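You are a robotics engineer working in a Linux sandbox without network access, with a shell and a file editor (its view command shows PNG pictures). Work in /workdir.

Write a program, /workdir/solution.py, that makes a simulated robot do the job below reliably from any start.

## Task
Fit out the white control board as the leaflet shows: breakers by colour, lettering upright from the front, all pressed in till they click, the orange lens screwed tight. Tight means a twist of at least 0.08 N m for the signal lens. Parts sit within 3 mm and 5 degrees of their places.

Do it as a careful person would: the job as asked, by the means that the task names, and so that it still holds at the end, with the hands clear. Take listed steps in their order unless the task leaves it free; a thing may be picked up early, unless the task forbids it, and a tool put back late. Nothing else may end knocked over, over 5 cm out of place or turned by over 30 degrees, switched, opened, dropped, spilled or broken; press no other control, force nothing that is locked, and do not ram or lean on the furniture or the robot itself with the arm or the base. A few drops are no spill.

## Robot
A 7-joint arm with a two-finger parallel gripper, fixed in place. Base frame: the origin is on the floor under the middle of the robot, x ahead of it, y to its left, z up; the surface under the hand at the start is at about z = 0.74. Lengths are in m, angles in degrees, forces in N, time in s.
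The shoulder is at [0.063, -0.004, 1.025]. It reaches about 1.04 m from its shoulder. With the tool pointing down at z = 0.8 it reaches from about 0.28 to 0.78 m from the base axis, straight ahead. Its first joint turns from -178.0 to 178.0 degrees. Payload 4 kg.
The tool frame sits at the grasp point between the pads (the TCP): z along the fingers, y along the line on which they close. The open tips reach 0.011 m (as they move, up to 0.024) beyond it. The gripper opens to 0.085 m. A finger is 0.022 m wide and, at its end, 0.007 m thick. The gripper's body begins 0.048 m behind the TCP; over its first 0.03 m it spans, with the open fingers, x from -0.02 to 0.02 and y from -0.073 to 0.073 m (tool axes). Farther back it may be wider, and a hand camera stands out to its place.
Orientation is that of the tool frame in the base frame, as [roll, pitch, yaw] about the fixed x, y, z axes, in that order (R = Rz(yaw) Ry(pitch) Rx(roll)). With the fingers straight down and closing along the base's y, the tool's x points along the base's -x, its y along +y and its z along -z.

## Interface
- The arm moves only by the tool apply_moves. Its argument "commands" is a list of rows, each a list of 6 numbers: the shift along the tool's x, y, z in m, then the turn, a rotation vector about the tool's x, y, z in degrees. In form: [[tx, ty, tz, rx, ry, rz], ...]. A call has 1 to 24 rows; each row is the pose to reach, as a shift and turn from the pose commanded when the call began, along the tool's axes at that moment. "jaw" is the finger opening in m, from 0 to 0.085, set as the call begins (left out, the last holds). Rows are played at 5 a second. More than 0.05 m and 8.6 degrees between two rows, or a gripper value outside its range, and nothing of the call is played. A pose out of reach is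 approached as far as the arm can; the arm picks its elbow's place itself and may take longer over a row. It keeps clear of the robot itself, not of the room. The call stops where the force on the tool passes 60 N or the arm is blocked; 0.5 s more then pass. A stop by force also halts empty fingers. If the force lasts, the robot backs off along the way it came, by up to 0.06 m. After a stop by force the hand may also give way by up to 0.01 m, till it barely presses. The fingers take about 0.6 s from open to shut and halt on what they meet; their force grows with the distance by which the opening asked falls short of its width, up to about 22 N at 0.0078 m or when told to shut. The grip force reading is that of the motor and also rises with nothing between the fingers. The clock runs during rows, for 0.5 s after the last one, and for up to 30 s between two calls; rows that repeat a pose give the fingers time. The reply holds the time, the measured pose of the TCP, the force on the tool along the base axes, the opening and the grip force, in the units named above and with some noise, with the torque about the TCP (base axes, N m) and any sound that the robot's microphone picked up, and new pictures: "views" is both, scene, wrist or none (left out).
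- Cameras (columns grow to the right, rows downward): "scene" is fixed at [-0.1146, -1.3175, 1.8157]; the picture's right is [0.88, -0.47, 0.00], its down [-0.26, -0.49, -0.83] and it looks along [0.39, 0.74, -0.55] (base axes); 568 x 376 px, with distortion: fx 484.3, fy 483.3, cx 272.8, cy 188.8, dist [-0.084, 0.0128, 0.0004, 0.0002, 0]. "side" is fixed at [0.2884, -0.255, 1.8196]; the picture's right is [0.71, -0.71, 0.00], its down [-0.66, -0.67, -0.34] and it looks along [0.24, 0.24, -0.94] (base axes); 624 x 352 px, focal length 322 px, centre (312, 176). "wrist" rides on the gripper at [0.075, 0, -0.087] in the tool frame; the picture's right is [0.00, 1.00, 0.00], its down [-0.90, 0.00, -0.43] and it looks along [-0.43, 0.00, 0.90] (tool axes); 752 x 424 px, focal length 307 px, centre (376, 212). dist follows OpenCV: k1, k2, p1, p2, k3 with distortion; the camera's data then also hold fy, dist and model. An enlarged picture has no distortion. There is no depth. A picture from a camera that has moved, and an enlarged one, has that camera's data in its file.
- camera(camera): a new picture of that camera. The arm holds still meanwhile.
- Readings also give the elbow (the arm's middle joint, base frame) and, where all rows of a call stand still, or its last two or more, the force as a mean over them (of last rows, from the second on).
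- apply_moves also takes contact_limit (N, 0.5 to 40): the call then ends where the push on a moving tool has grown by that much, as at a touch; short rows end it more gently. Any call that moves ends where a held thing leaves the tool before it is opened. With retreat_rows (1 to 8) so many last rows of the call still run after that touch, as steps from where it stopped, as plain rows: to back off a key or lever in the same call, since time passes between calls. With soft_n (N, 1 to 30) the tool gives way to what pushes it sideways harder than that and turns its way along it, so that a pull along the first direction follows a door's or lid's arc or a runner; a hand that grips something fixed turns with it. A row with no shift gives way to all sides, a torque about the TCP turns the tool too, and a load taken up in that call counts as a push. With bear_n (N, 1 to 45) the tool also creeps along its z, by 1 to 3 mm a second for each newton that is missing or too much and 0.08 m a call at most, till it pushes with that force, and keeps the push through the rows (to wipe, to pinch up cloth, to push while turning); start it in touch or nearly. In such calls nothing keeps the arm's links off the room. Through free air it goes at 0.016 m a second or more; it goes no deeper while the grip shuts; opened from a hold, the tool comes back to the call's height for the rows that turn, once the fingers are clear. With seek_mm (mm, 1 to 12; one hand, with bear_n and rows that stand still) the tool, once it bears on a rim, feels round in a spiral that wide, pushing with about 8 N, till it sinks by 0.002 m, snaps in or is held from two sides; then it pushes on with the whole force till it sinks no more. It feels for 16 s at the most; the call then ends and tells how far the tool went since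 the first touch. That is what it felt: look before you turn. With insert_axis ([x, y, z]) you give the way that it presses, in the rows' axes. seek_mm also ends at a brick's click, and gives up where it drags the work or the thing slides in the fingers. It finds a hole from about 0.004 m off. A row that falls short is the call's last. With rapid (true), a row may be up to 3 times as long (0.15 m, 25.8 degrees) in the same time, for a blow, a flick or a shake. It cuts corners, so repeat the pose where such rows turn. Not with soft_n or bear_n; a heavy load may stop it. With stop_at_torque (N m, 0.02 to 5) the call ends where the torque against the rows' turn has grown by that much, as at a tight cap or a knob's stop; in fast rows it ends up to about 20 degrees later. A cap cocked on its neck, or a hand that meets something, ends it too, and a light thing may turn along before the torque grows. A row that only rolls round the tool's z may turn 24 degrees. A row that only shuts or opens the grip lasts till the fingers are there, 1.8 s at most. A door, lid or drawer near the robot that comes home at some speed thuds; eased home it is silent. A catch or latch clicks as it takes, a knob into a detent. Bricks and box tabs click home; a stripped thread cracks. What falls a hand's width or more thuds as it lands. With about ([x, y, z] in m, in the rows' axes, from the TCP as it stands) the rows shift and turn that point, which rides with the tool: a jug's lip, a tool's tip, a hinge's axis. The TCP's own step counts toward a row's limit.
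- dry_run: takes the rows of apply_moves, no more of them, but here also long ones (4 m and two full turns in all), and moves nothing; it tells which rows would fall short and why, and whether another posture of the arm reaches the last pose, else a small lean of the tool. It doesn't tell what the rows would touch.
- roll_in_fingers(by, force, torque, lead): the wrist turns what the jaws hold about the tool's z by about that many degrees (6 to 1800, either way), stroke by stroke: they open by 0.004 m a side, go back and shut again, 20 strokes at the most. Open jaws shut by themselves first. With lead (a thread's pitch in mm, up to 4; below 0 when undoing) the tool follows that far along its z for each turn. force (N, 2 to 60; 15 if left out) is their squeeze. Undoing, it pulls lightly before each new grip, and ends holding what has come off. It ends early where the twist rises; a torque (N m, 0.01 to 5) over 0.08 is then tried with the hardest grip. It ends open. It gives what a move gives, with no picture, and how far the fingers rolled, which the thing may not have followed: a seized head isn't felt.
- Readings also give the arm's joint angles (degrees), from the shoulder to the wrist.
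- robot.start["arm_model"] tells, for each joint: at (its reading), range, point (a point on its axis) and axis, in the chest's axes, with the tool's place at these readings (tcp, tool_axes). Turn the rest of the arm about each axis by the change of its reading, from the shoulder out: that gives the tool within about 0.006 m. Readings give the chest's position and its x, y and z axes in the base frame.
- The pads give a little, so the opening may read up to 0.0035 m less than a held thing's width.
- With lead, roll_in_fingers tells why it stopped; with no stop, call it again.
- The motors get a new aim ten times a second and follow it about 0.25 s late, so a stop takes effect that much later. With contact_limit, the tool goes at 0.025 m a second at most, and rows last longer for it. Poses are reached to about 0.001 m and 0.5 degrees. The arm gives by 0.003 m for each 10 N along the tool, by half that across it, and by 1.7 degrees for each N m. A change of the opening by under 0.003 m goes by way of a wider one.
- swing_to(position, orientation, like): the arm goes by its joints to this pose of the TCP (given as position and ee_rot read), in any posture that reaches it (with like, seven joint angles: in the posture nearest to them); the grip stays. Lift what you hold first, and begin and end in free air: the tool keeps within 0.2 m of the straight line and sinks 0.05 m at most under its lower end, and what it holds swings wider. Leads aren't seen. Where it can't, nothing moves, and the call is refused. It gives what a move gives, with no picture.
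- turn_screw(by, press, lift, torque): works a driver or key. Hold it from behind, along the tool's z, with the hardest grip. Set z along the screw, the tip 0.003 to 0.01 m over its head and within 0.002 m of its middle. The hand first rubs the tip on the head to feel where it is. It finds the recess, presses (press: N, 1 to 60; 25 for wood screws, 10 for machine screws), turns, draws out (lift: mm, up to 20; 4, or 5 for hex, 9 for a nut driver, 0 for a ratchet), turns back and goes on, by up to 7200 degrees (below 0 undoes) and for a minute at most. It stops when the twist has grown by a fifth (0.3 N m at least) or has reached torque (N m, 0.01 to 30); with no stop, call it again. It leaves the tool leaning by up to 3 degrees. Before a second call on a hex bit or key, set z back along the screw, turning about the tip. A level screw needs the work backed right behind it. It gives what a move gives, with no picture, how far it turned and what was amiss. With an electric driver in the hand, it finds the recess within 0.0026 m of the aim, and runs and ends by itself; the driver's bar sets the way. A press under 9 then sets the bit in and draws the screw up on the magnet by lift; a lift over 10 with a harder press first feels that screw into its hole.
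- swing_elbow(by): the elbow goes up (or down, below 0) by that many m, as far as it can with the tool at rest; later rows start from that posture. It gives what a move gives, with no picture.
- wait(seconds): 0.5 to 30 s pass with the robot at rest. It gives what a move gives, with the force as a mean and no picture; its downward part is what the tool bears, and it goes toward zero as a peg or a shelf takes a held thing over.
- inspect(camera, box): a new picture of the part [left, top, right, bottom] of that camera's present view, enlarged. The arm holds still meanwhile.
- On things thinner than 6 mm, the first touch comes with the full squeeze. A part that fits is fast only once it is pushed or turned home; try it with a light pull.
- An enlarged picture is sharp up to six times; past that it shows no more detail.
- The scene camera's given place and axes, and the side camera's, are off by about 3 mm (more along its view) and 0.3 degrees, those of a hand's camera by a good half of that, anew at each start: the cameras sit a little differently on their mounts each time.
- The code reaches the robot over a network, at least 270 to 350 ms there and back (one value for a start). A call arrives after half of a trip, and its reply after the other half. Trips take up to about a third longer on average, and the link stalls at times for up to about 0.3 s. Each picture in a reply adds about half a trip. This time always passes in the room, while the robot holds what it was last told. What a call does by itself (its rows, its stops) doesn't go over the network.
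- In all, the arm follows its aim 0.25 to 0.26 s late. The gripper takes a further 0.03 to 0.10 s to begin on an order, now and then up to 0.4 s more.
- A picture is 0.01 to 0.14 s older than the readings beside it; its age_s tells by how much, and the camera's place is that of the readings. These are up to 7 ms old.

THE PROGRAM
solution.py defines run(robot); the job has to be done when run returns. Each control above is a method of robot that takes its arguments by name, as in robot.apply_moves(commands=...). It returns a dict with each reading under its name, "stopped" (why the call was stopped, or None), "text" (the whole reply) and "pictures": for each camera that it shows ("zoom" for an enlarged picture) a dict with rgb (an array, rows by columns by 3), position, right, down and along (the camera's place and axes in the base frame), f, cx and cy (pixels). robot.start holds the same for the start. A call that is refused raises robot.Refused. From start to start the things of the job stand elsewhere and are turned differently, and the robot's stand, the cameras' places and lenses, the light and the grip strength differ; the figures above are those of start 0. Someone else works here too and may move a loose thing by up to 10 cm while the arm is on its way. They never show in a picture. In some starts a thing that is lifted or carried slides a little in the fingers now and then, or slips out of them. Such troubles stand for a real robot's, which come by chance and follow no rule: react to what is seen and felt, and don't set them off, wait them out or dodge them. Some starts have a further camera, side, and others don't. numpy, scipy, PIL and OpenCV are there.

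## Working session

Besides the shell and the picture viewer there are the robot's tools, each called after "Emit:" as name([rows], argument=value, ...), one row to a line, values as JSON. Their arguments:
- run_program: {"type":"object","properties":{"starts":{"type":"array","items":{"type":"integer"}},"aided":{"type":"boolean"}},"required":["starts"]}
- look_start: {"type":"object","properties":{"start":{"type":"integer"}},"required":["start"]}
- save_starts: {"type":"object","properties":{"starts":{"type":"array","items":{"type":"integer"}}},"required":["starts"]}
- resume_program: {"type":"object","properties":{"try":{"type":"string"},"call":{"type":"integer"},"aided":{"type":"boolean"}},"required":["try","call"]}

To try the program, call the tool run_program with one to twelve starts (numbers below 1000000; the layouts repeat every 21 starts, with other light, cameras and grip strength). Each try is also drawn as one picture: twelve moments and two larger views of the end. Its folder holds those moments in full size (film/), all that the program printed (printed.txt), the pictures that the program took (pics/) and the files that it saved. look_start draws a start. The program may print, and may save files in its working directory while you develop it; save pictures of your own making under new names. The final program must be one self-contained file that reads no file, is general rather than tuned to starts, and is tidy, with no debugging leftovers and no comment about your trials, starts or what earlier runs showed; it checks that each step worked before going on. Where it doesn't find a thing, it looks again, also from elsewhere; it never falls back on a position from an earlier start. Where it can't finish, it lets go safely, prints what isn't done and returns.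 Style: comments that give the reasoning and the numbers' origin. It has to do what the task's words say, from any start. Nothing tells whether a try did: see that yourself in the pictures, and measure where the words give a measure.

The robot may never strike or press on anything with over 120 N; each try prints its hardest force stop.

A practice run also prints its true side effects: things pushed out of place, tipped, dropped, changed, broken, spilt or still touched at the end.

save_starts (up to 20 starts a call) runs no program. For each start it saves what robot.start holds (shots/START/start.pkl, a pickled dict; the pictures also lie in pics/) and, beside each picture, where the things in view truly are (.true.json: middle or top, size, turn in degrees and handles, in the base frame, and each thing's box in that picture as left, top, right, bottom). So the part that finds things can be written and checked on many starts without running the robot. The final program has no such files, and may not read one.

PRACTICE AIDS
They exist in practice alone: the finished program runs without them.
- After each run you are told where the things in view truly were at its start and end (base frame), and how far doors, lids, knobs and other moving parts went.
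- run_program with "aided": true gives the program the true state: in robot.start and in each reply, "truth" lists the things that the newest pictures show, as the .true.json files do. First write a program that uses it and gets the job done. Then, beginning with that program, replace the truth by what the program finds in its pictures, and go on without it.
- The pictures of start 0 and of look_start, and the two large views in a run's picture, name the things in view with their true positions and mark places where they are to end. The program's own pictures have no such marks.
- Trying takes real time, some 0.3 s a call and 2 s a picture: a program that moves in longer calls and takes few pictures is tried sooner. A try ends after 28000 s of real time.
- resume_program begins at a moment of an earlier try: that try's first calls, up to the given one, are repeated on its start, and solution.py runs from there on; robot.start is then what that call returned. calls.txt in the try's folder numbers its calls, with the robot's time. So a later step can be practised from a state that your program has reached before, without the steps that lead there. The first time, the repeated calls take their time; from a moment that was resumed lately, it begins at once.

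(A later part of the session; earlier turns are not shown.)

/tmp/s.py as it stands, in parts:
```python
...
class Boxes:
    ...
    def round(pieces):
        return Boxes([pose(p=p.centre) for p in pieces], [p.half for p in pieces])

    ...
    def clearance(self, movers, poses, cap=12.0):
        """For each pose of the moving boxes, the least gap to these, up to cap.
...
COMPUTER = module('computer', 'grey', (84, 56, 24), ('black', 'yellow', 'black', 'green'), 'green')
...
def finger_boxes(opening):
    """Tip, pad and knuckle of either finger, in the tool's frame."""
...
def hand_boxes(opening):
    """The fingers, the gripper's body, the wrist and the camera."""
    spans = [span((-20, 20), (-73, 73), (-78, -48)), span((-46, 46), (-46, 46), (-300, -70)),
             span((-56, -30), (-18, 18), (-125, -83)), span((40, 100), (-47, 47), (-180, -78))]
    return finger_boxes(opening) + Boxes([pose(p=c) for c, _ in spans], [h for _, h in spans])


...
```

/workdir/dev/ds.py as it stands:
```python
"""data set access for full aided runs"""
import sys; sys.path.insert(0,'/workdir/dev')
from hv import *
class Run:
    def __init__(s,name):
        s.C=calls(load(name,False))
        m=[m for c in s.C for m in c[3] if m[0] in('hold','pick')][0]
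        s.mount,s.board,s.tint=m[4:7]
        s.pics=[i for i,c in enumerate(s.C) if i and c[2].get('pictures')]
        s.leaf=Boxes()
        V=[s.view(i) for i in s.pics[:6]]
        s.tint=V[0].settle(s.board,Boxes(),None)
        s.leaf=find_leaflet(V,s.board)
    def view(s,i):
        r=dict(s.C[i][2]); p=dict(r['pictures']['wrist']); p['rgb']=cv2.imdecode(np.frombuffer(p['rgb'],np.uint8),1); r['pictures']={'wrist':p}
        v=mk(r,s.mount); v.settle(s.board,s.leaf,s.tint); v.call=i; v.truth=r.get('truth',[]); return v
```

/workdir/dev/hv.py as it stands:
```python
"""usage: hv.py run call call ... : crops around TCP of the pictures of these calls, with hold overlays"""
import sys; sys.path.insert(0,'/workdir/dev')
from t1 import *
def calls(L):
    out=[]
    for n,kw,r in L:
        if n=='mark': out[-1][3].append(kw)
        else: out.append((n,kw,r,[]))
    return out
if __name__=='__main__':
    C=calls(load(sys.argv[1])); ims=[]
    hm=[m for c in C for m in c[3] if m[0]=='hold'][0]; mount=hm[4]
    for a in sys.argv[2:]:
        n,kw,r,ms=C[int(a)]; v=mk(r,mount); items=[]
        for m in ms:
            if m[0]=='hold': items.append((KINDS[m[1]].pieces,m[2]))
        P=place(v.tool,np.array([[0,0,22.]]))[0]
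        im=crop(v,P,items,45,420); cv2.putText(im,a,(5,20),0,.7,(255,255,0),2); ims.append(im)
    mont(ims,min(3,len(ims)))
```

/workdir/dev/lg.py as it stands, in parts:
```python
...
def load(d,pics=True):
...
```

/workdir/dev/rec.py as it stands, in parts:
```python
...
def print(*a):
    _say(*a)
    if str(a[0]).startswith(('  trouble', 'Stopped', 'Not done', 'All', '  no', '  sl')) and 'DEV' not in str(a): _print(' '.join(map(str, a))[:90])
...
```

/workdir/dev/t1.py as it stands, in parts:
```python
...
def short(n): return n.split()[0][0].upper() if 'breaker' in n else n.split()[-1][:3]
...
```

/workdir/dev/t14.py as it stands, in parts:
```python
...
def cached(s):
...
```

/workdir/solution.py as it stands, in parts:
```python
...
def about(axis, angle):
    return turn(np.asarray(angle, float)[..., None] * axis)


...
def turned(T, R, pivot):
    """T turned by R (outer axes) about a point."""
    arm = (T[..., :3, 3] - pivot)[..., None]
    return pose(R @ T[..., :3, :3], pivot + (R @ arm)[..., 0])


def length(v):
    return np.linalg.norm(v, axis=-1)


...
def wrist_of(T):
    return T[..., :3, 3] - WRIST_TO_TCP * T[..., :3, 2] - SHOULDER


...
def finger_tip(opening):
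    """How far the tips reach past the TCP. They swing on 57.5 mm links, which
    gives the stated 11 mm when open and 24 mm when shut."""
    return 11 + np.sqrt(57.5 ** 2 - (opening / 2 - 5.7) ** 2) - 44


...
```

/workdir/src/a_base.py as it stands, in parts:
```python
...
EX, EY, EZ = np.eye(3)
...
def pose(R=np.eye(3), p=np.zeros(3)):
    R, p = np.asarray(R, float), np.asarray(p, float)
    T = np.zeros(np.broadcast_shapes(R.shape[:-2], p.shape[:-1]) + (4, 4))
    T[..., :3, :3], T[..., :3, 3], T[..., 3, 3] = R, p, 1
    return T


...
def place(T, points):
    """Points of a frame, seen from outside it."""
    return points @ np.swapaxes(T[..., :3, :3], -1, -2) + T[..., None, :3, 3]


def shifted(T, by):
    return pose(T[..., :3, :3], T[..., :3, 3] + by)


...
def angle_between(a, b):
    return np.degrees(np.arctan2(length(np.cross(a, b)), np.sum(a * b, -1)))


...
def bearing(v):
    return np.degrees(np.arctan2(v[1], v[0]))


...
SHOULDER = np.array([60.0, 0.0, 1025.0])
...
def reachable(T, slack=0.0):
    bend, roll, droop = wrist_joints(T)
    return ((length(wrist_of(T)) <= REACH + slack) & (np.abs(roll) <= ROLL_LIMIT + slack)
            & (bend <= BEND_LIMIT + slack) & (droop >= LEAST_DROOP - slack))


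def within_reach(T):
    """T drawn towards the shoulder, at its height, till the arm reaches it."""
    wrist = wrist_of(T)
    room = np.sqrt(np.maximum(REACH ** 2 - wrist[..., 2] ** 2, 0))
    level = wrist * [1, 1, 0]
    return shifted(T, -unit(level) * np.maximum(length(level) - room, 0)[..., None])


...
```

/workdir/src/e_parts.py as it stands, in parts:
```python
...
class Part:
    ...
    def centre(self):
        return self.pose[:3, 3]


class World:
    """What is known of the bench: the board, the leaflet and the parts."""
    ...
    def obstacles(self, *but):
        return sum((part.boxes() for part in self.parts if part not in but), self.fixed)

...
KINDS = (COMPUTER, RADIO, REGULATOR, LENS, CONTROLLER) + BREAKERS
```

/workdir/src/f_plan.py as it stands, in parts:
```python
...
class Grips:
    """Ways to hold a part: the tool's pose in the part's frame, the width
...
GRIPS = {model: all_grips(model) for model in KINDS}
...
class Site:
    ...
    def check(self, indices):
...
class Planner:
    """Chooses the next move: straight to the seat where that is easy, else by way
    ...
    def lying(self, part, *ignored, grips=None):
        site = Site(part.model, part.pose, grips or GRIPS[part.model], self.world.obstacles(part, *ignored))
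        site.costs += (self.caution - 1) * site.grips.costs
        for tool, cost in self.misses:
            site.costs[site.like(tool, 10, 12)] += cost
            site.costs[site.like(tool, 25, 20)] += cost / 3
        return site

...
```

View /workdir/m.png

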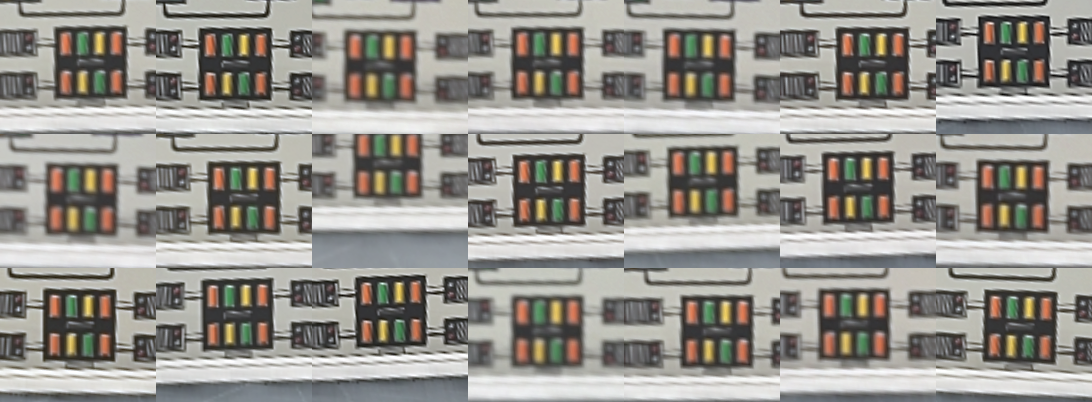

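Emit:
run_program(starts=[85,86,87,88,89,90,91,92,93,94], aided=false)

```text
start 85: the program ran to its end; ended at 697 s after 293 calls; force stops 0; side effects: none; picture: runs/024_start85/film.png
truly, at the start (base frame, m): orange breaker middle [0.622, 0.159, 0.756], turned 138.0 degrees; green breaker middle [0.612, -0.315, 0.77], turned -90.0 degrees; yellow breaker middle [0.612, 0.315, 0.77], turned -90.0 degrees; orange breaker middle [0.612, -0.355, 0.77], turned -90.0 degrees; orange breaker middle [0.612, 0.275, 0.77], turned -90.0 degrees; yellow breaker middle [0.612, -0.395, 0.77], turned -90.0 degrees; green breaker middle [0.614, 0.215, 0.768], turned -78.0 degrees; orange breaker middle [0.612, -0.275, 0.77], turned -90.0 degrees; speed controller middle [0.9, 0.265, 0.752], turned -94.0 degrees; speed controller middle [0.605, 0.387, 0.759], turned -41.0 degrees; speed controller middle [0.525, -0.333, 0.752], turned 89.0 degrees; speed controller middle [0.552, -0.187, 0.759], turned -106.0 degrees; robot computer middle [0.723, 0.232, 0.763], turned 104.0 degrees; voltage regulator middle [0.553, -0.409, 0.756], turned 86.0 degrees; robot radio middle [0.685, -0.453, 0.759], turned -131.0 degrees; signal lens middle [0.766, -0.402, 0.77], turned 86.0 degrees
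truly, at the end (base frame, m): orange breaker middle [0.65, -0.079, 0.791], turned -91.0 degrees; green breaker middle [0.65, -0.053, 0.791], turned -90.0 degrees; yellow breaker middle [0.65, -0.027, 0.791], turned -90.0 degrees; orange breaker middle [0.71, -0.079, 0.791], turned -90.0 degrees; orange breaker middle [0.65, -0.001, 0.791], turned -90.0 degrees; yellow breaker middle [0.71, -0.053, 0.791], turned -90.0 degrees; green breaker middle [0.71, -0.027, 0.791], turned -90.0 degrees; orange breaker middle [0.71, -0.001, 0.791], turned -90.0 degrees; speed controller middle [0.712, 0.082, 0.772], turned -90.0 degrees; speed controller middle [0.646, 0.082, 0.772], turned -90.0 degrees; speed controller middle [0.646, -0.162, 0.772], turned 90.0 degrees; speed controller middle [0.712, -0.162, 0.772], turned -90.0 degrees; robot computer middle [0.806, 0.082, 0.772], turned -90.0 degrees; voltage regulator middle [0.806, -0.008, 0.77], turned -90.0 degrees; robot radio middle [0.806, -0.092, 0.77], turned -90.0 degrees; signal lens middle [0.806, -0.183, 0.79], turned 161.0 degrees
All 16 parts are in.
calls 294 sim 696 real 1021 cpu 48

start 86: the program ran to its end; ended at 576 s after 258 calls; force stops 0; side effects: none; picture: runs/024_start86/film.png
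truly, at the start (base frame, m): orange breaker middle [0.512, 0.195, 0.77], turned -90.0 degrees; green breaker middle [0.512, -0.315, 0.77], turned -90.0 degrees; yellow breaker middle [0.512, 0.315, 0.77], turned -90.0 degrees; orange breaker middle [0.512, -0.355, 0.77], turned -90.0 degrees; orange breaker middle [0.512, 0.275, 0.77], turned -90.0 degrees; yellow breaker middle [0.512, -0.395, 0.77], turned -90.0 degrees; green breaker middle [0.512, 0.235, 0.77], turned -90.0 degrees; orange breaker middle [0.512, -0.275, 0.77], turned -90.0 degrees; speed controller middle [0.468, 0.375, 0.758], turned 36.0 degrees; speed controller middle [0.426, 0.047, 0.752], turned -92.0 degrees; speed controller middle [0.422, -0.211, 0.752], turned 46.0 degrees; speed controller middle [0.457, -0.364, 0.758], turned -90.0 degrees; robot computer middle [0.589, 0.221, 0.763], turned 100.0 degrees; voltage regulator middle [0.785, -0.314, 0.757], turned -64.0 degrees; robot radio middle [0.534, -0.465, 0.75], turned 4.0 degrees; signal lens middle [0.64, -0.395, 0.77], turned -90.0 degrees
truly, at the end (base frame, m): orange breaker middle [0.61, -0.001, 0.791], turned -90.0 degrees; green breaker middle [0.55, -0.053, 0.791], turned -90.0 degrees; yellow breaker middle [0.55, -0.027, 0.791], turned -90.0 degrees; orange breaker middle [0.55, -0.079, 0.791], turned -90.0 degrees; orange breaker middle [0.55, -0.001, 0.791], turned -90.0 degrees; yellow breaker middle [0.61, -0.053, 0.791], turned -90.0 degrees; green breaker middle [0.61, -0.027, 0.791], turned -91.0 degrees; orange breaker middle [0.61, -0.079, 0.791], turned -90.0 degrees; speed controller middle [0.546, 0.082, 0.772], turned 90.0 degrees; speed controller middle [0.612, 0.082, 0.772], turned -90.0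 degrees; speed controller middle [0.612, -0.162, 0.772], turned 90.0 degrees; speed controller middle [0.546, -0.162, 0.772], turned -90.0 degrees; robot computer middle [0.706, 0.082, 0.772], turned -90.0 degrees; voltage regulator middle [0.706, -0.008, 0.77], turned -90.0 degrees; robot radio middle [0.706, -0.092, 0.77], turned -90.0 degrees; signal lens middle [0.705, -0.183, 0.79], turned 86.0 degrees
All 16 parts are in.
calls 259 sim 576 real 850 cpu 43

start 87: the program ran to its end; ended at 901 s after 372 calls; force stops 0; side effects: none; picture: runs/024_start87/film.png
truly, at the start (base frame, m): orange breaker middle [0.512, 0.445, 0.77], turned -90.0 degrees; green breaker middle [0.512, -0.065, 0.77], turned -90.0 degrees; yellow breaker middle [0.512, 0.565, 0.77], turned -90.0 degrees; orange breaker middle [0.512, -0.105, 0.77], turned -90.0 degrees; orange breaker middle [0.512, 0.528, 0.771], turned -90.0 degrees; yellow breaker middle [0.512, -0.145, 0.77], turned -90.0 degrees; green breaker middle [0.505, 0.506, 0.763], turned 90.0 degrees; orange breaker middle [0.512, -0.025, 0.77], turned -90.0 degrees; speed controller middle [0.421, 0.209, 0.752], turned 93.0 degrees; speed controller middle [0.604, 0.552, 0.763], turned -14.0 degrees; speed controller middle [0.628, -0.218, 0.752], turned -176.0 degrees; speed controller middle [0.417, 0.06, 0.752], turned -99.0 degrees; robot computer middle [0.515, 0.653, 0.758], turned -49.0 degrees; voltage regulator middle [0.429, -0.016, 0.75], turned 78.0 degrees; robot radio middle [0.764, -0.124, 0.761], turned 57.0 degrees; signal lens middle [0.685, -0.157, 0.77], turned -160.0 degrees
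truly, at the end (base frame, m): orange breaker middle [0.55, 0.249, 0.791], turned -90.0 degrees; green breaker middle [0.61, 0.223, 0.791], turned -90.0 degrees; yellow breaker middle [0.61, 0.197, 0.791], turned -90.0 degrees; orange breaker middle [0.55, 0.171, 0.791], turned -90.0 degrees; orange breaker middle [0.61, 0.249, 0.791], turned 90.0 degrees; yellow breaker middle [0.55, 0.223, 0.791], turned -90.0 degrees; green breaker middle [0.55, 0.197, 0.791], turned -91.0 degrees; orange breaker middle [0.61, 0.171, 0.791], turned -90.0 degrees; speed controller middle [0.546, 0.332, 0.772], turned 90.0 degrees; speed controller middle [0.612, 0.332, 0.772], turned -90.0 degrees; speed controller middle [0.546, 0.088, 0.772], turned -90.0 degrees; speed controller middle [0.612, 0.088, 0.772], turned -90.0 degrees; robot computer middle [0.706, 0.332, 0.772], turned -90.0 degrees; voltage regulator middle [0.706, 0.242, 0.77], turned -90.0 degrees; robot radio middle [0.706, 0.158, 0.77], turned -90.0 degrees; signal lens middle [0.706, 0.067, 0.79], turned 29.0 degrees
  trouble: no grip reaches it
  sliding the computer
  trouble: no grip reaches it
  sliding the computer
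  trouble: no grip reaches it
  sliding the computer
  trouble: no grip reaches it
  sliding the computer
  trouble: no grip reaches it
  sliding the computer
  trouble: no grip reaches it
  trouble: no grip reaches it
  sliding the computer
  trouble: no grip reaches it
All 16 parts are in.
calls 373 sim 900 real 1215 cpu 63

start 88: the program ran to its end; ended at 680 s after 294 calls; force stops 0; side effects: none; picture: runs/024_start88/film.png
truly, at the start (base frame, m): orange breaker middle [0.492, 0.12, 0.756], turned -123.0 degrees; green breaker middle [0.512, -0.365, 0.77], turned -90.0 degrees; yellow breaker middle [0.512, 0.265, 0.77], turned -90.0 degrees; orange breaker middle [0.512, -0.405, 0.77], turned -90.0 degrees; orange breaker middle [0.512, 0.225, 0.77], turned -90.0 degrees; yellow breaker middle [0.512, -0.445, 0.77], turned -90.0 degrees; green breaker middle [0.512, 0.185, 0.77], turned -90.0 degrees; orange breaker middle [0.512, -0.325, 0.77], turned -90.0 degrees; speed controller middle [0.617, 0.203, 0.763], turned -15.0 degrees; speed controller middle [0.752, 0.207, 0.763], turned 130.0 degrees; speed controller middle [0.418, -0.053, 0.752], turned 67.0 degrees; speed controller middle [0.428, -0.433, 0.752], turned 88.0 degrees; robot computer middle [0.633, 0.296, 0.763], turned 47.0 degrees; voltage regulator middle [0.806, -0.342, 0.75], turned 175.0 degrees; robot radio middle [0.537, -0.533, 0.75], turned -124.0 degrees; signal lens middle [0.64, -0.445, 0.77], turned -90.0 degrees
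truly, at the end (base frame, m): orange breaker middle [0.55, -0.129, 0.791], turned 91.0 degrees; green breaker middle [0.55, -0.103, 0.791], turned -90.0 degrees; yellow breaker middle [0.55, -0.077, 0.791], turned -90.0 degrees; orange breaker middle [0.61, -0.129, 0.791], turned -90.0 degrees; orange breaker middle [0.55, -0.051, 0.791], turned -90.0 degrees; yellow breaker middle [0.61, -0.103, 0.791], turned -90.0 degrees; green breaker middle [0.61, -0.077, 0.791], turned -91.0 degrees; orange breaker middle [0.61, -0.051, 0.791], turned -90.0 degrees; speed controller middle [0.612, 0.032, 0.772], turned -90.0 degrees; speed controller middle [0.546, -0.212, 0.772], turned 90.0 degrees; speed controller middle [0.546, 0.032, 0.772], turned 90.0 degrees; speed controller middle [0.612, -0.212, 0.772], turned 90.0 degrees; robot computer middle [0.706, 0.032, 0.772], turned -90.0 degrees; voltage regulator middle [0.706, -0.058, 0.77], turned -90.0 degrees; robot radio middle [0.706, -0.142, 0.77], turned -90.0 degrees; signal lens middle [0.706, -0.233, 0.79], turned 42.0 degrees
  trouble: stopped in row 13: the held thing left the tool; the commanded pose is now the 
  trouble: the fingers shut to 23 mm, not 34
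All 16 parts are in.
calls 295 sim 679 real 982 cpu 44

start 89: the program ran to its end; ended at 665 s after 287 calls; force stops 0; side effects: none; picture: runs/024_start89/film.png
truly, at the start (base frame, m): orange breaker middle [0.526, 0.116, 0.756], turned -104.0 degrees; green breaker middle [0.512, -0.365, 0.77], turned -90.0 degrees; yellow breaker middle [0.512, 0.265, 0.77], turned -90.0 degrees; orange breaker middle [0.512, -0.405, 0.77], turned -90.0 degrees; orange breaker middle [0.512, 0.225, 0.77], turned -90.0 degrees; yellow breaker middle [0.55, -0.445, 0.756], turned -180.0 degrees; green breaker middle [0.512, 0.185, 0.77], turned -90.0 degrees; orange breaker middle [0.512, -0.325, 0.77], turned -90.0 degrees; speed controller middle [0.709, 0.172, 0.763], turned -104.0 degrees; speed controller middle [0.608, 0.195, 0.763], turned 146.0 degrees; speed controller middle [0.425, -0.319, 0.752], turned 175.0 degrees; speed controller middle [0.617, -0.324, 0.763], turned 150.0 degrees; robot computer middle [0.696, 0.296, 0.763], turned 131.0 degrees; voltage regulator middle [0.422, -0.433, 0.75], turned 51.0 degrees; robot radio middle [0.43, -0.238, 0.756], turned -39.0 degrees; signal lens middle [0.636, -0.454, 0.77], turned 36.0 degrees
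truly, at the end (base frame, m): orange breaker middle [0.55, -0.129, 0.791], turned -90.0 degrees; green breaker middle [0.55, -0.103, 0.791], turned -90.0 degrees; yellow breaker middle [0.61, -0.103, 0.791], turned -91.0 degrees; orange breaker middle [0.61, -0.129, 0.791], turned -90.0 degrees; orange breaker middle [0.55, -0.051, 0.791], turned -90.0 degrees; yellow breaker middle [0.55, -0.077, 0.791], turned -90.0 degrees; green breaker middle [0.61, -0.077, 0.791], turned -90.0 degrees; orange breaker middle [0.61, -0.051, 0.791], turned -90.0 degrees; speed controller middle [0.546, 0.032, 0.772], turned -90.0 degrees; speed controller middle [0.612, 0.032, 0.772], turned 90.0 degrees; speed controller middle [0.546, -0.212, 0.772], turned 90.0 degrees; speed controller middle [0.612, -0.212, 0.772], turned 90.0 degrees; robot computer middle [0.706, 0.032, 0.772], turned -90.0 degrees; voltage regulator middle [0.706, -0.058, 0.77], turned -90.0 degrees; robot radio middle [0.706, -0.142, 0.77], turned -90.0 degrees; signal lens middle [0.706, -0.233, 0.79], turned 174.0 degrees
  trouble: it is held so that the hand would be in the way
All 16 parts are in.
calls 288 sim 664 real 968 cpu 55

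start 90: the program ran to its end; ended at 660 s after 297 calls; force stops 0; side effects: none; picture: runs/024_start90/film.png
truly, at the start (base frame, m): orange breaker middle [0.528, 0.123, 0.756], turned -177.0 degrees; green breaker middle [0.512, -0.365, 0.77], turned -90.0 degrees; yellow breaker middle [0.512, 0.265, 0.77], turned -90.0 degrees; orange breaker middle [0.512, -0.405, 0.77], turned -90.0 degrees; orange breaker middle [0.512, 0.228, 0.771], turned -90.0 degrees; yellow breaker middle [0.523, -0.463, 0.768], turned 89.0 degrees; green breaker middle [0.521, 0.206, 0.763], turned -90.0 degrees; orange breaker middle [0.512, -0.325, 0.77], turned -90.0 degrees; speed controller middle [0.434, 0.2, 0.758], turned -143.0 degrees; speed controller middle [0.596, 0.339, 0.752], turned 160.0 degrees; speed controller middle [0.815, -0.446, 0.752], turned 8.0 degrees; speed controller middle [0.432, -0.336, 0.752], turned -104.0 degrees; robot computer middle [0.703, 0.278, 0.763], turned -171.0 degrees; voltage regulator middle [0.795, -0.345, 0.755], turned -114.0 degrees; robot radio middle [0.685, -0.527, 0.756], turned 114.0 degrees; signal lens middle [0.64, -0.445, 0.77], turned -90.0 degrees
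truly, at the end (base frame, m): orange breaker middle [0.55, -0.051, 0.791], turned 89.0 degrees; green breaker middle [0.55, -0.103, 0.791], turned -90.0 degrees; yellow breaker middle [0.55, -0.077, 0.791], turned -90.0 degrees; orange breaker middle [0.61, -0.129, 0.791], turned -90.0 degrees; orange breaker middle [0.55, -0.129, 0.791], turned -90.0 degrees; yellow breaker middle [0.61, -0.103, 0.791], turned 90.0 degrees; green breaker middle [0.61, -0.077, 0.791], turned -90.0 degrees; orange breaker middle [0.61, -0.051, 0.791], turned -90.0 degrees; speed controller middle [0.612, 0.032, 0.772], turned -90.0 degrees; speed controller middle [0.546, 0.032, 0.772], turned 90.0 degrees; speed controller middle [0.546, -0.212, 0.772], turned 90.0 degrees; speed controller middle [0.612, -0.212, 0.772], turned -90.0 degrees; robot computer middle [0.706, 0.032, 0.772], turned -90.0 degrees; voltage regulator middle [0.706, -0.058, 0.77], turned -90.0 degrees; robot radio middle [0.706, -0.142, 0.77], turned -90.0 degrees; signal lens middle [0.706, -0.233, 0.79], turned 58.0 degrees
All 16 parts are in.
calls 298 sim 660 real 988 cpu 48

start 91: the program ran to its end; ended at 649 s after 283 calls; force stops 0; side effects: none; picture: runs/024_start91/film.png
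truly, at the start (base frame, m): orange breaker middle [0.512, 0.145, 0.77], turned -90.0 degrees; green breaker middle [0.512, -0.364, 0.771], turned -88.0 degrees; yellow breaker middle [0.512, 0.265, 0.77], turned -90.0 degrees; orange breaker middle [0.525, -0.385, 0.764], turned -88.0 degrees; orange breaker middle [0.512, 0.225, 0.77], turned -90.0 degrees; yellow breaker middle [0.512, -0.445, 0.77], turned -90.0 degrees; green breaker middle [0.512, 0.185, 0.77], turned -90.0 degrees; orange breaker middle [0.519, -0.294, 0.756], turned 93.0 degrees; speed controller middle [0.436, 0.311, 0.752], turned -140.0 degrees; speed controller middle [0.444, 0.161, 0.752], turned 91.0 degrees; speed controller middle [0.463, -0.505, 0.758], turned 152.0 degrees; speed controller middle [0.772, -0.52, 0.752], turned 165.0 degrees; robot computer middle [0.52, 0.328, 0.76], turned 90.0 degrees; voltage regulator middle [0.632, -0.508, 0.757], turned 79.0 degrees; robot radio middle [0.796, -0.386, 0.757], turned 117.0 degrees; signal lens middle [0.64, -0.445, 0.77], turned -90.0 degrees
truly, at the end (base frame, m): orange breaker middle [0.61, -0.051, 0.791], turned -90.0 degrees; green breaker middle [0.55, -0.103, 0.791], turned -90.0 degrees; yellow breaker middle [0.55, -0.077, 0.791], turned -90.0 degrees; orange breaker middle [0.55, -0.051, 0.791], turned -92.0 degrees; orange breaker middle [0.61, -0.129, 0.791], turned -90.0 degrees; yellow breaker middle [0.61, -0.103, 0.791], turned -90.0 degrees; green breaker middle [0.61, -0.077, 0.791], turned -90.0 degrees; orange breaker middle [0.55, -0.129, 0.791], turned 90.0 degrees; speed controller middle [0.546, 0.032, 0.772], turned -90.0 degrees; speed controller middle [0.612, 0.032, 0.772], turned 90.0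 degrees; speed controller middle [0.546, -0.212, 0.772], turned 90.0 degrees; speed controller middle [0.612, -0.212, 0.772], turned 90.0 degrees; robot computer middle [0.706, 0.032, 0.772], turned -90.0 degrees; voltage regulator middle [0.706, -0.058, 0.77], turned -90.0 degrees; robot radio middle [0.706, -0.142, 0.77], turned -90.0 degrees; signal lens middle [0.706, -0.233, 0.79], turned -102.0 degrees
All 16 parts are in.
calls 284 sim 648 real 978 cpu 44

start 92: the program ran to its end; ended at 729 s after 322 calls; force stops 0; side effects: none; picture: runs/024_start92/film.png
truly, at the start (base frame, m): orange breaker middle [0.512, 0.045, 0.77], turned -90.0 degrees; green breaker middle [0.512, -0.465, 0.77], turned -90.0 degrees; yellow breaker middle [0.488, 0.189, 0.756], turned -99.0 degrees; orange breaker middle [0.512, -0.505, 0.77], turned -90.0 degrees; orange breaker middle [0.512, 0.125, 0.77], turned -90.0 degrees; yellow breaker middle [0.495, -0.573, 0.756], turned -93.0 degrees; green breaker middle [0.512, 0.085, 0.77], turned -90.0 degrees; orange breaker middle [0.512, -0.425, 0.77], turned -90.0 degrees; speed controller middle [0.419, -0.132, 0.752], turned 9.0 degrees; speed controller middle [0.653, 0.18, 0.763], turned -21.0 degrees; speed controller middle [0.672, -0.615, 0.759], turned 51.0 degrees; speed controller middle [0.418, -0.541, 0.752], turned -4.0 degrees; robot computer middle [0.761, 0.083, 0.763], turned -132.0 degrees; voltage regulator middle [0.525, -0.62, 0.75], turned 80.0 degrees; robot radio middle [0.444, -0.315, 0.756], turned 104.0 degrees; signal lens middle [0.736, -0.548, 0.77], turned 88.0 degrees
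truly, at the end (base frame, m): orange breaker middle [0.61, -0.151, 0.791], turned -90.0 degrees; green breaker middle [0.55, -0.203, 0.791], turned -90.0 degrees; yellow breaker middle [0.55, -0.177, 0.791], turned -90.0 degrees; orange breaker middle [0.551, -0.229, 0.791], turned -90.0 degrees; orange breaker middle [0.55, -0.151, 0.791], turned -90.0 degrees; yellow breaker middle [0.61, -0.203, 0.791], turned 90.0 degrees; green breaker middle [0.61, -0.177, 0.791], turned -90.0 degrees; orange breaker middle [0.611, -0.229, 0.791], turned -90.0 degrees; speed controller middle [0.612, -0.068, 0.772], turned 90.0 degrees; speed controller middle [0.546, -0.068, 0.772], turned -90.0 degrees; speed controller middle [0.547, -0.312, 0.772], turned 90.0 degrees; speed controller middle [0.613, -0.312, 0.772], turned -90.0 degrees; robot computer middle [0.706, -0.068, 0.772], turned -90.0 degrees; voltage regulator middle [0.706, -0.158, 0.77], turned -90.0 degrees; robot radio middle [0.707, -0.242, 0.77], turned -90.0 degrees; signal lens middle [0.707, -0.333, 0.79], turned 160.0 degrees
All 16 parts are in.
calls 323 sim 729 real 1029 cpu 52

start 93: the program ran to its end; ended at 607 s after 269 calls; force stops 0; side effects: none; picture: runs/024_start93/film.png
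truly, at the start (base frame, m): orange breaker middle [0.577, 0.116, 0.756], turned -38.0 degrees; green breaker middle [0.562, -0.365, 0.77], turned -90.0 degrees; yellow breaker middle [0.562, 0.265, 0.77], turned -90.0 degrees; orange breaker middle [0.562, -0.405, 0.77], turned -90.0 degrees; orange breaker middle [0.562, 0.225, 0.77], turned -90.0 degrees; yellow breaker middle [0.562, -0.445, 0.77], turned -90.0 degrees; green breaker middle [0.562, 0.185, 0.77], turned -90.0 degrees; orange breaker middle [0.562, -0.325, 0.77], turned -90.0 degrees; speed controller middle [0.514, 0.346, 0.752], turned 143.0 degrees; speed controller middle [0.47, 0.207, 0.752], turned -66.0 degrees; speed controller middle [0.701, -0.511, 0.752], turned -5.0 degrees; speed controller middle [0.468, -0.17, 0.752], turned -145.0 degrees; robot computer middle [0.677, 0.308, 0.763], turned 103.0 degrees; voltage regulator middle [0.505, -0.468, 0.757], turned -116.0 degrees; robot radio middle [0.791, -0.463, 0.761], turned 56.0 degrees; signal lens middle [0.71, -0.432, 0.77], turned 33.0 degrees
truly, at the end (base frame, m): orange breaker middle [0.6, -0.129, 0.791], turned -90.0 degrees; green breaker middle [0.6, -0.103, 0.791], turned -90.0 degrees; yellow breaker middle [0.6, -0.077, 0.791], turned -90.0 degrees; orange breaker middle [0.66, -0.129, 0.791], turned -90.0 degrees; orange breaker middle [0.6, -0.051, 0.791], turned -90.0 degrees; yellow breaker middle [0.66, -0.103, 0.791], turned -90.0 degrees; green breaker middle [0.66, -0.077, 0.791], turned -90.0 degrees; orange breaker middle [0.66, -0.051, 0.791], turned -90.0 degrees; speed controller middle [0.596, 0.032, 0.772], turned 90.0 degrees; speed controller middle [0.662, 0.032, 0.772], turned -90.0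 degrees; speed controller middle [0.596, -0.212, 0.772], turned -90.0 degrees; speed controller middle [0.662, -0.212, 0.772], turned -90.0 degrees; robot computer middle [0.756, 0.032, 0.772], turned -90.0 degrees; voltage regulator middle [0.756, -0.058, 0.77], turned -90.0 degrees; robot radio middle [0.756, -0.142, 0.77], turned -90.0 degrees; signal lens middle [0.756, -0.233, 0.79], turned 87.0 degrees
All 16 parts are in.
calls 270 sim 606 real 918 cpu 52

start 94: the program ran to its end; ended at 565 s after 237 calls; force stops 0; side effects: none; picture: runs/024_start94/film.png
truly, at the start (base frame, m): orange breaker middle [0.512, 0.145, 0.77], turned -90.0 degrees; green breaker middle [0.512, -0.365, 0.77], turned -90.0 degrees; yellow breaker middle [0.512, 0.265, 0.77], turned -90.0 degrees; orange breaker middle [0.512, -0.405, 0.77], turned -90.0 degrees; orange breaker middle [0.512, 0.225, 0.77], turned -90.0 degrees; yellow breaker middle [0.512, -0.445, 0.77], turned -90.0 degrees; green breaker middle [0.512, 0.185, 0.77], turned -90.0 degrees; orange breaker middle [0.512, -0.325, 0.77], turned -90.0 degrees; speed controller middle [0.445, 0.114, 0.752], turned -92.0 degrees; speed controller middle [0.603, 0.324, 0.76], turned 44.0 degrees; speed controller middle [0.8, -0.479, 0.758], turned 126.0 degrees; speed controller middle [0.442, -0.472, 0.752], turned -77.0 degrees; robot computer middle [0.47, 0.353, 0.752], turned 28.0 degrees; voltage regulator middle [0.622, -0.337, 0.761], turned 58.0 degrees; robot radio middle [0.705, -0.324, 0.761], turned 42.0 degrees; signal lens middle [0.64, -0.445, 0.77], turned -90.0 degrees
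truly, at the end (base frame, m): orange breaker middle [0.61, -0.051, 0.791], turned -90.0 degrees; green breaker middle [0.55, -0.103, 0.791], turned -89.0 degrees; yellow breaker middle [0.55, -0.077, 0.791], turned -90.0 degrees; orange breaker middle [0.55, -0.129, 0.791], turned -90.0 degrees; orange breaker middle [0.55, -0.051, 0.791], turned -90.0 degrees; yellow breaker middle [0.61, -0.103, 0.791], turned -90.0 degrees; green breaker middle [0.61, -0.077, 0.791], turned -90.0 degrees; orange breaker middle [0.61, -0.129, 0.791], turned -90.0 degrees; speed controller middle [0.612, 0.032, 0.772], turned -90.0 degrees; speed controller middle [0.546, 0.032, 0.772], turned 90.0 degrees; speed controller middle [0.546, -0.212, 0.772], turned 90.0 degrees; speed controller middle [0.612, -0.212, 0.772], turned -90.0 degrees; robot computer middle [0.706, 0.032, 0.772], turned -90.0 degrees; voltage regulator middle [0.706, -0.058, 0.77], turned -90.0 degrees; robot radio middle [0.706, -0.142, 0.77], turned -90.0 degrees; signal lens middle [0.706, -0.233, 0.79], turned 46.0 degrees
All 16 parts are in.
calls 238 sim 565 real 864 cpu 46
```

```bash
cd /workdir; grep -v "^\[[0-9 ]*\]      \(agree\)" runs/024_start87/dev.txt | grep -n "computer\|trouble\|for the" | cut -c1-200 | head -70; for r in 011_start24 015_start66; do grep -m3 "computer" runs/$r/dev.txt | cut -c1-200; done
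```

```text
1:[8 28]     found computer [-64.1 442.5   0.5] tilt 10 1
20:[9 59] yellow breaker for the bench at (-170, 300), on the way
23:[20 83]   trouble: no grip reaches it
24:[22 87]     refit computer True [-0.5  0.3 -2.   0.9  1.5 -0.3] 2 [2.69, 0.72, 0.97, -0.0] at [-64.6 442.8  -1.4] tilt 9
25:[23 91]     refit computer True [ 0.   0.1 -0.3  0.3  0.1 -0. ] 3 [2.49, 0.77, 0.96, -0.2] at [-64.6 443.   -1.7] tilt 8
26:[23 91]   sliding the computer
27:[27 103]   trouble: no grip reaches it
28:[29 106]       agree computer -0.63 
29:[29 106]       agree computer -0.63 
30:[29 106]     refit computer False [0. 0. 0. 0. 0. 0.] 3 [1.12, 0.29, 0.99, 0.25] at [-64.6 443.   -1.7] tilt 8
31:[30 111]     found computer [-85.1 413.7   0.6] tilt 13 2
33:[38 137] orange breaker for the holder at (-68, 355), on the way
37:[54 167]       agree computer 1.12 
39:[54 167] orange breaker for the bench at (-210, 200), on the way
42:[66 196]   sliding the computer
43:[71 209]   trouble: no grip reaches it
44:[73 213]       agree computer -0.46 
45:[73 213]       agree computer -0.46 
46:[73 213]     refit computer True [-7.  -4.4  0.9 -1.3  0.5  6. ] 1 [3.0, 0.78, 0.96, -0.17] at [-92.1 409.3   1.5] tilt 14
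47:[74 218]     refit computer True [-0.2 -0.4  1.  -0.4  0.6  0.1] 2 [3.35, 0.77, 0.96, -0.14] at [-92.3 409.    2.5] tilt 14
48:[74 218]   sliding the computer
49:[78 227]   trouble: no grip reaches it
50:[80 231]       agree computer -0.39 
51:[80 231]       agree computer -0.39 
52:[80 231]     refit computer True [-5.9 -0.5 -1.2  0.6  1.9  4.7] 1 [3.17, 0.74, 0.97, -0.05] at [-98.2 408.4   1.3] tilt 14
53:[81 235]     refit computer True [-0.2 -0.7  1.9 -1.1 -0.2 -0.2] 2 [3.22, 0.73, 0.96, -0.23] at [-98.4 407.7   3.3] tilt 15
54:[81 235]   sliding the computer
55:[85 244]   trouble: no grip reaches it
56:[87 247]       agree computer -0.05 
57:[87 247]       agree computer 0.08 
58:[87 247]     refit computer True [-2.7 -1.2 -0.6 -1.  -0.7  3.8] 1 [3.04, 0.71, 0.98, -0.1] at [-101.1  406.5    2.6] tilt 16
59:[88 252]     refit computer True [-0.4 -0.2  0.5 -0.   0.6  0.2] 2 [3.25, 0.51, 0.96, 0.25] at [-101.4  406.3    3.2] tilt 16
60:[94 272]   sliding the computer
61:[98 284]   trouble: no grip reaches it
63:[100 290] regulator for the frame at (126, 32)
68:[115 319] radio for the frame at (126, -52)
75:[129 349] signal lens for the socket at (126, -143)
83:[160 444]       agree computer -0.53 
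84:[160 444]       agree computer -0.27 
85:[160 444]     refit computer True [-5.5 -1.3 -0.6 -0.1  0.6  1.6] 1 [2.65, 0.71, 0.98, -0.02] at [-107.   405.     2.6] tilt 16
87:[160 444] speed controller for the frame at (32, 122)
92:[173 470] speed controller for the frame at (32, -122)
97:[185 493] speed controller for the frame at (-34, 122)
102:[197 519] speed controller for the frame at (-34, -122)
106:[212 549]       agree computer 0.60 
107:[212 549]       agree computer 1.01 
108:[212 549]     refit computer True [ 0.4 -0.3  0.7 -0.9  0.4 -0.1] 2 [1.54, 0.58, 0.99, 0.0] at [-106.6  404.7    3.3] tilt 17
110:[212 549] orange breaker for the slot at (30, 39)
115:[226 577] orange breaker for the slot at (30, -39)
120:[240 602] orange breaker for the slot at (-30, 39)
125:[254 626] orange breaker for the slot at (-30, -39)
130:[268 652] green breaker for the slot at (30, 13)
136:[280 682] green breaker for the slot at (-30, -13)
141:[295 716] yellow breaker for the holder at (-68, 315), on the way
146:[310 747] yellow breaker for the slot at (30, -13)
151:[321 773] yellow breaker for the slot at (-30, 13)
155:[338 809]   trouble: no grip reaches it
156:[341 818]     refit computer True [ 0.6  0.1  1.   0.1 -1.3 -0.1] 3 [3.06, 0.74, 0.97, -0.07] at [-106.   404.8    4.3] tilt 17
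157:[342 822]     refit computer True [-0.2  0.3 -0.4 -0.5  0.4 -0. ] 3 [3.25, 0.72, 0.96, -0.13] at [-106.3  405.1    3.9] tilt 17
158:[342 822]   sliding the computer
159:[346 834]   trouble: no grip reaches it
160:[348 837]       agree computer -0.63 
161:[348 837]       agree computer -0.66 
162:[348 837]     refit computer False [0. 0. 0. 0. 0. 0.] 3 [1.82, 0.13, 0.89, 0.25] at [-106.3  405.1    3.9] tilt 17
163:[349 842]     found computer [-134.6  384.8   -0.7] tilt 9 2
164:[357 869]     refit computer True [-0.   0.  -0.1 -0.1  0.2  0.1] 3 [3.29, 0.73, 0.96, 0.0] at [-134.6  384.8   -0.8] tilt 8
165:[357 869] computer for the frame at (126, 122)
[8 27]     found computer [-64.7 440.6   1.5] tilt 12 1
[10 63]     refit computer True [-0.1  2.4 -3.9  2.5 -4.8  0.5] 2 [2.53, 0.77, 0.96, 0.0] at [-64.8 443.   -2.4] tilt 8
[10 63] computer for the bench at (50, 240), on the waygrep: runs/011_start24/dev.txt: No such file or directory
```

```bash
cd /workdir/dev; cat > t19.py <<'EOF'
from t14 import *
for s in (24,37,34):
    W=cached(s); print(s,W.board[:3,3].round(),[(short(p.model.name),(p.centre-W.board[:3,3]).round().tolist()) for p in W.parts if p.model is COMPUTER])
EOF
python3 t19.py; cd ..; for r in runs/*_start24 runs/*_start45 runs/*_start66 runs/*_start3; do echo $r $(python3 -c "
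import json,glob
f=sorted(glob.glob('$r/pics/000_*.true.json'))
print([(t['name'],t['centre']) for g in f[:1] for t in json.load(open(g)) if 'comp' in t['name']] if f else '')"); done; python3 -c "
import json
for s in (3,): print([(t['name'],t['centre']) for t in json.load(open('shots/%d/pics/000_scene.true.json'%s)) if 'comp' in t['name']])"; head -24 runs/024_start87/dev.txt | cut -c1-170
```

```text
24 [580. 210. 758.] [('com', [-62.0, 446.0, 6.0])]
37 [580. 110. 759.] [('com', [168.0, 284.0, 4.0])]
34 [580.  10. 759.] [('com', [188.0, 297.0, 4.0])]
runs/011_start24
runs/014_start45
runs/015_start66
runs/009_start3
[8 28]     found computer [-64.1 442.5   0.5] tilt 10 1
[8 28]     found radio [ 184.1 -333.9    2.1] tilt 0 2
[8 28]     found regulator [-151.  -225.9   -9.2] tilt 0 3
[8 28]     found signal lens [ 105.3 -367.1   10.6] tilt 0 3
[8 28]     found speed controller [ 24.  342.2   2.3] tilt 0 3
[8 28]     found speed controller [-159.1   -0.8   -9.2] tilt 0 3
[8 28]     found speed controller [  47.8 -427.9   -8.9] tilt 0 2
[8 28]     found speed controller [-163.  -149.8   -9.1] tilt 0 1
[8 28]     found orange breaker [-67.9 235.6  15. ] tilt 0 3
[8 28]     found orange breaker [ -68.1 -235.1   15.1] tilt 0 3
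[8 28]     found orange breaker [ -68.  -314.9   15.2] tilt 0 3
[8 28]     found orange breaker [-68.3 322.1  14.5] tilt 3 3
[8 28]     found green breaker [-74.6 298.9   6.3] tilt 51 3
[8 28]     found green breaker [ -68.1 -275.    15.1] tilt 0 3
[8 28]     found yellow breaker [ -67.9 -355.    15.1] tilt 0 3
[8 28]     found yellow breaker [-67.8 355.3  15.1] tilt 0 3
[9 59]       agree orange breaker 0.39 
[9 59]     refit orange breaker True [  0.6  -3.3   1.6 -14.4  -2.8  -2.1] 3 [2.9, 0.96, 1.0, 0.0] at [-67.7 318.8  16.1] tilt 13
[9 59]     refit yellow breaker True [-0.  -0.1 -0.   0.   0.1  0. ] 3 [2.93, 0.78, 1.0, 0.45] at [-67.8 355.2  15.1] tilt 0
[9 59] yellow breaker for the bench at (-170, 300), on the way
[13 68]     picked cost 6.2 w 10/24 lean 45 open 10.5 miss [ 0.3  0.1  0.2 -0.3  0.1  0.2] F [0.1 0.  0.2] j [  76.   63.   14.   70.   48.   42. -106.]
[18 80]     at [-0.2  0.1 -0.4] tilt 0.2 F [ 0.3 -0.4 -0.3] M [0.0, -0.03, 0.03] [] stopped in row 6: the force on the tool  lean 45
[20 83]   trouble: no grip reaches it
[22 87]     refit computer True [-0.5  0.3 -2.   0.9  1.5 -0.3] 2 [2.69, 0.72, 0.97, -0.0] at [-64.6 442.8  -1.4] tilt 9Traceback (most recent call last):
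  File "<string>", line 3, in <module>
    for s in (3,): print([(t['name'],t['centre']) for t in json.load(open('shots/%d/pics/000_scene.true.json'%s)) if 'comp' in t['name']])
                                                                                                                               ~^^^^^^^^
TypeError: string indices must be integers, not 'str'
```

```bash
cd /workdir/dev; cat t16.py; cat > t20.py <<'EOF'
from ds import *
R=Run('87')
ms=[(i,m) for i,c in enumerate(R.C) for m in c[3] if m[0]=='world']
for i,m in ms[:7]:
    W=World(R.board,R.leaf); W.parts=[Part(KINDS[k],T,[]) for k,T,s in m[1]]
    P=Planner(W); part=[p for p in W.parts if p.model is COMPUTER][0]
    s=P.lying(part); n0=np.isfinite(s.costs).any(0); 
    idx=np.nonzero(n0)[0]; s.check(idx); n1=np.isfinite(s.costs).any(0)
    print(i,part.centre.round(),'yaw %.0f tilt %.0f'%(bearing(part.pose[:,0]),angle_between(part.pose[:3,2],EZ)),'radial %.0f'%bearing(part.centre-SHOULDER),n0.sum(),n1.sum(),np.unique(s.grips.skews[n0]))
    if n0.sum():
        s=P.lying(part); tools=s.tools[0,idx]; w=56+s.grips.skews[idx].max()
        hand=finger_boxes(w)+hand_boxes(w+6)
        print('   room',np.sort(s.obstacles.clearance(hand,tools))[::-1][:5].round(1),[int(reachable(within_reach(shifted(p,50*EZ)),7).sum()) for p in [shifted(tools,60*EZ),tools@pose(p=-50*EZ),tools@pose(p=-90*EZ)]])
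EOF
python3 t20.py
```

```text
"""planner on the world at a call: t16.py start call seat"""
from b4 import *
for a in sys.argv[1:]:
    s,c,k=a.split(':'); R=Run(s); m=[m for call in R.C[:int(c)+1] for m in call[3] if m[0]=='world'][-1]
    W=world_at(R,m); P=Planner(W); seat=SEATS[int(k)]; t0=time.time()
    for p in W.loose():
        if p.model is seat.model: print(' part',p.centre-W.board[:3,3],'tilt %.0f'%angle_between(p.pose[:3,2],EZ))
    mv=P.next_move(seat)
    print(a,mv and (str(mv.seat),'tilt %.0f'%angle_between(mv.seat.pose[:3,2],EZ),'cost %.1f'%mv.own_cost,mv.width,mv.skew,mv.opening,'lean %.0f'%angle_between(mv.tool[:3,2],-EZ),len(mv.grips.poses)),'%.0fs'%(time.time()-t0))
21 [516. 652. 759.] yaw -49 tilt 10 radial 55 0 0 []
28 [516. 653. 757.] yaw -49 tilt 8 radial 55 0 0 []
72 [495. 624. 759.] yaw -39 tilt 13 radial 55 0 0 []
79 [488. 619. 761.] yaw -32 tilt 14 radial 55 0 0 []
86 [482. 618. 762.] yaw -28 tilt 15 radial 56 0 0 []
339 [474. 615. 762.] yaw -22 tilt 17 radial 56 0 0 []
347 [474. 615. 762.] yaw -22 tilt 17 radial 56 0 0 []
```

```bash
cd /workdir/dev; cat > t21.py <<'EOF'
from ds import *
R=Run('87')
ms=[(i,m) for i,c in enumerate(R.C) for m in c[3] if m[0]=='world']
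G=GRIPS[COMPUTER]; plain=np.nonzero((G.skews==0)&(G.widths==56)&(G.costs<2.5))[0]
for i,m in [ms[k] for k in (0,1,2,5)]:
    W=World(R.board,R.leaf); W.parts=[Part(KINDS[k],T,[]) for k,T,s in m[1]]
    P=Planner(W); part=[p for p in W.parts if p.model is COMPUTER][0]
    for ang,sk in ((20,14),(25,18),(30,22)):
      for zl in (-0.7,-0.55):
        rows=[(turned(G.poses[j],about(EZ,s),G.poses[j][:3,3]+12*G.poses[j][:3,2]),56,G.costs[j]+7,sk,G.overlaps[j]) for j in plain if G.poses[j][2,2]<zl for s in (-ang,ang)]
        g=Grips(*map(np.array,zip(*rows))); s=P.lying(part,grips=g); n0=np.isfinite(s.costs).any(0); idx=np.nonzero(n0)[0]; s.check(idx)
        tools=part.pose@g.poses; tips=tools[:,2,3]+finger_tip(56)*tools[:,2,2]-11*np.abs(tools[:,2,0])
        print(i,ang,zl,n0.sum(),np.isfinite(s.costs).any(0).sum(),'best %.1f'%(s.costs+g.costs).min(),'least stretch %.0f'%length(wrist_of(tools)).min(),'overlaps',g.overlaps.max().round())
EOF
python3 t21.py; grep -A4 "computer for the bench" ../runs/015_start66/dev.txt | cut -c1-200; diff <(sed -n '/^class Site/,/def like/p' ../runs/015_start66/solution.py) <(sed -n '/^class Site/,/def like/p' ../src/f_plan.py) | head -40
```

```text
21 20 -0.7 0 0 best inf least stretch 750 overlaps 30.0
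21 20 -0.55 0 0 best inf least stretch 750 overlaps 30.0
21 25 -0.7 2 2 best 16.0 least stretch 738 overlaps 30.0
21 25 -0.55 2 2 best 16.0 least stretch 738 overlaps 30.0
21 30 -0.7 4 4 best 14.9 least stretch 726 overlaps 30.0
21 30 -0.55 4 4 best 14.9 least stretch 726 overlaps 30.0
28 20 -0.7 0 0 best inf least stretch 750 overlaps 30.0
28 20 -0.55 0 0 best inf least stretch 750 overlaps 30.0
28 25 -0.7 2 2 best 16.1 least stretch 738 overlaps 30.0
28 25 -0.55 2 2 best 16.1 least stretch 738 overlaps 30.0
28 30 -0.7 4 4 best 15.0 least stretch 727 overlaps 30.0
28 30 -0.55 4 4 best 15.0 least stretch 727 overlaps 30.0
72 20 -0.7 0 0 best inf least stretch 760 overlaps 30.0
72 20 -0.55 0 0 best inf least stretch 760 overlaps 30.0
72 25 -0.7 0 0 best inf least stretch 747 overlaps 30.0
72 25 -0.55 0 0 best inf least stretch 747 overlaps 30.0
72 30 -0.7 2 2 best 15.8 least stretch 735 overlaps 30.0
72 30 -0.55 2 2 best 15.8 least stretch 735 overlaps 30.0
339 20 -0.7 0 0 best inf least stretch 750 overlaps 30.0
339 20 -0.55 0 0 best inf least stretch 750 overlaps 30.0
339 25 -0.7 2 2 best 16.4 least stretch 737 overlaps 30.0
339 25 -0.55 2 2 best 16.4 least stretch 737 overlaps 30.0
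339 30 -0.7 6 6 best 15.2 least stretch 725 overlaps 30.0
339 30 -0.55 6 6 best 15.2 least stretch 725 overlaps 30.0
[10 63] computer for the bench at (50, 240), on the way
[14 71]     picked cost 14.9 w 56/84 lean 23 open 59.6 miss [ 1.4  0.9 -3.7 -0.4  0.4  0. ] F [0.2 0.6 1.8] j [ 41.  77. -34.  28.  16.  63.  60.]
[17 81]     at [ 0.3 -0.4  7.6] tilt 0.2 F [ 0.   0.3 -0.8] M [-0.07, 0.05, -0.01] [] stopped in row 2: the force on the tool  lean 30
[20 86]     refit computer True [  2.5  -2.3  -0.1  -0.   -0.  -12. ] 1 [4.65, 0.58, 0.96, 0.25] at [ 52.4 237.7   3.9] tilt 0
[20 86] computer for the frame at (126, 122)
8a9
>         self.upright, self.framed = T[2, 2] > 0.7, seat is not None and seat.kind == 'frame'
29a31,36
>             shallow = np.zeros(len(good))
>             if self.picking and angle:
>                 # The raised finger has to reach well past the part's rounded edge.
>                 overlap = grips.overlaps[grip] - grips.widths[grip] * np.sin(np.radians(abs(angle)))
>                 good &= overlap > 7.5
>                 shallow = 20 / np.maximum(overlap, 1)
35c42
<                                 + (2 + abs(angle) / 3) * (angle != 0) * (1 if easy else 2)
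---
>                                 + (2 + abs(angle) / 3) * (angle != 0) * (1 if easy else 2) + shallow[good]
```

```bash
cd /workdir/dev; cat > t22.py <<'EOF'
from ds import *
R=Run(sys.argv[1])
for i in eval(sys.argv[2]):
    n,kw,r,_=R.C[i]
    T=pose(Rotation.from_euler('xyz',r['ee_rot'],degrees=True).as_matrix(),1e3*np.array(r['position']))
    tip=place(T,np.array([[0,0,finger_tip(r['opening']*1e3)]]))[0]
    print(i,len(kw.get('commands',[])),kw.get('contact_limit'),(tip-R.board[:3,3]).round(),'lean %.0f'%angle_between(T[:3,2],-EZ),'F',r['force'],(r.get('stopped') or '')[:70])
EOF
python3 t22.py 87 '[24,25,26,27,68,69,70,71,75,76,77,78,343,344,345,346]'; cat pv.py | head -20
```

```text
24 11 None [-30. 491.  23.] lean 27 F [0.8, -0.4, 0.6] 
25 8 6 [-30. 492.  -9.] lean 27 F [0.4, 0.5, 0.5] 
26 15 8 [-56. 456.  -8.] lean 27 F [1.9, 1.5, 2.8] 
27 1 None [-55. 459.  -9.] lean 27 F [-0.8, 0.1, 1.3] 
68 1 None [-54. 458.  27.] lean 18 F [-0.4, -0.4, 0.5] 
69 9 6 [-56. 456.  -6.] lean 18 F [0.0, 0.3, 0.2] 
70 15 8 [-67. 449.  -3.] lean 19 F [0.5, 1.6, -0.5] stopped in row 7: the force on the tool changed by as much as was aske
71 1 None [-65. 453.  -2.] lean 19 F [-0.1, 0.0, -0.1] 
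75 10 None [-62. 451.  27.] lean 18 F [0.3, 0.5, -1.0] 
76 8 6 [-64. 451.  -3.] lean 18 F [0.6, 0.0, -0.6] 
77 16 8 [-74. 448.  -1.] lean 19 F [-0.2, 1.4, 0.0] stopped in row 6: the force on the tool changed by as much as was aske
78 1 None [-71. 452.  -0.] lean 19 F [0.4, 0.4, 0.8] 
343 10 None [-73. 454.  30.] lean 18 F [0.1, -0.2, -0.3] 
344 8 6 [-76. 453.  -2.] lean 18 F [-0.6, -0.1, -0.3] 
345 16 8 [-101.  416.   -2.] lean 18 F [-0.4, 0.4, -0.4] 
346 1 None [-99. 419.  -3.] lean 18 F [0.2, -0.4, -0.1] 
"""usage: pv.py start:call ... : whole pictures of these calls (or of the last picture before)"""
import sys; sys.path.insert(0,'/workdir/dev')
from hv import *
ims=[]; cache={}
for a in sys.argv[1:]:
    s,c=a.split(':'); c=int(c)
    if s not in cache: cache={s:calls(load(s,False))}
    C=cache[s]
    while not C[c][2].get('pictures'): c-=1
    im=cv2.imdecode(np.frombuffer(C[c][2]['pictures']['wrist']['rgb'],np.uint8),1)[:,76:676].copy()
    cv2.putText(im,'%s:%d'%(s,c),(5,20),0,.7,(255,255,0),2); ims.append(im)
mont(ims,2 if len(ims)<5 else 3,size=(600,424) if len(ims)<7 else (500,353))
```

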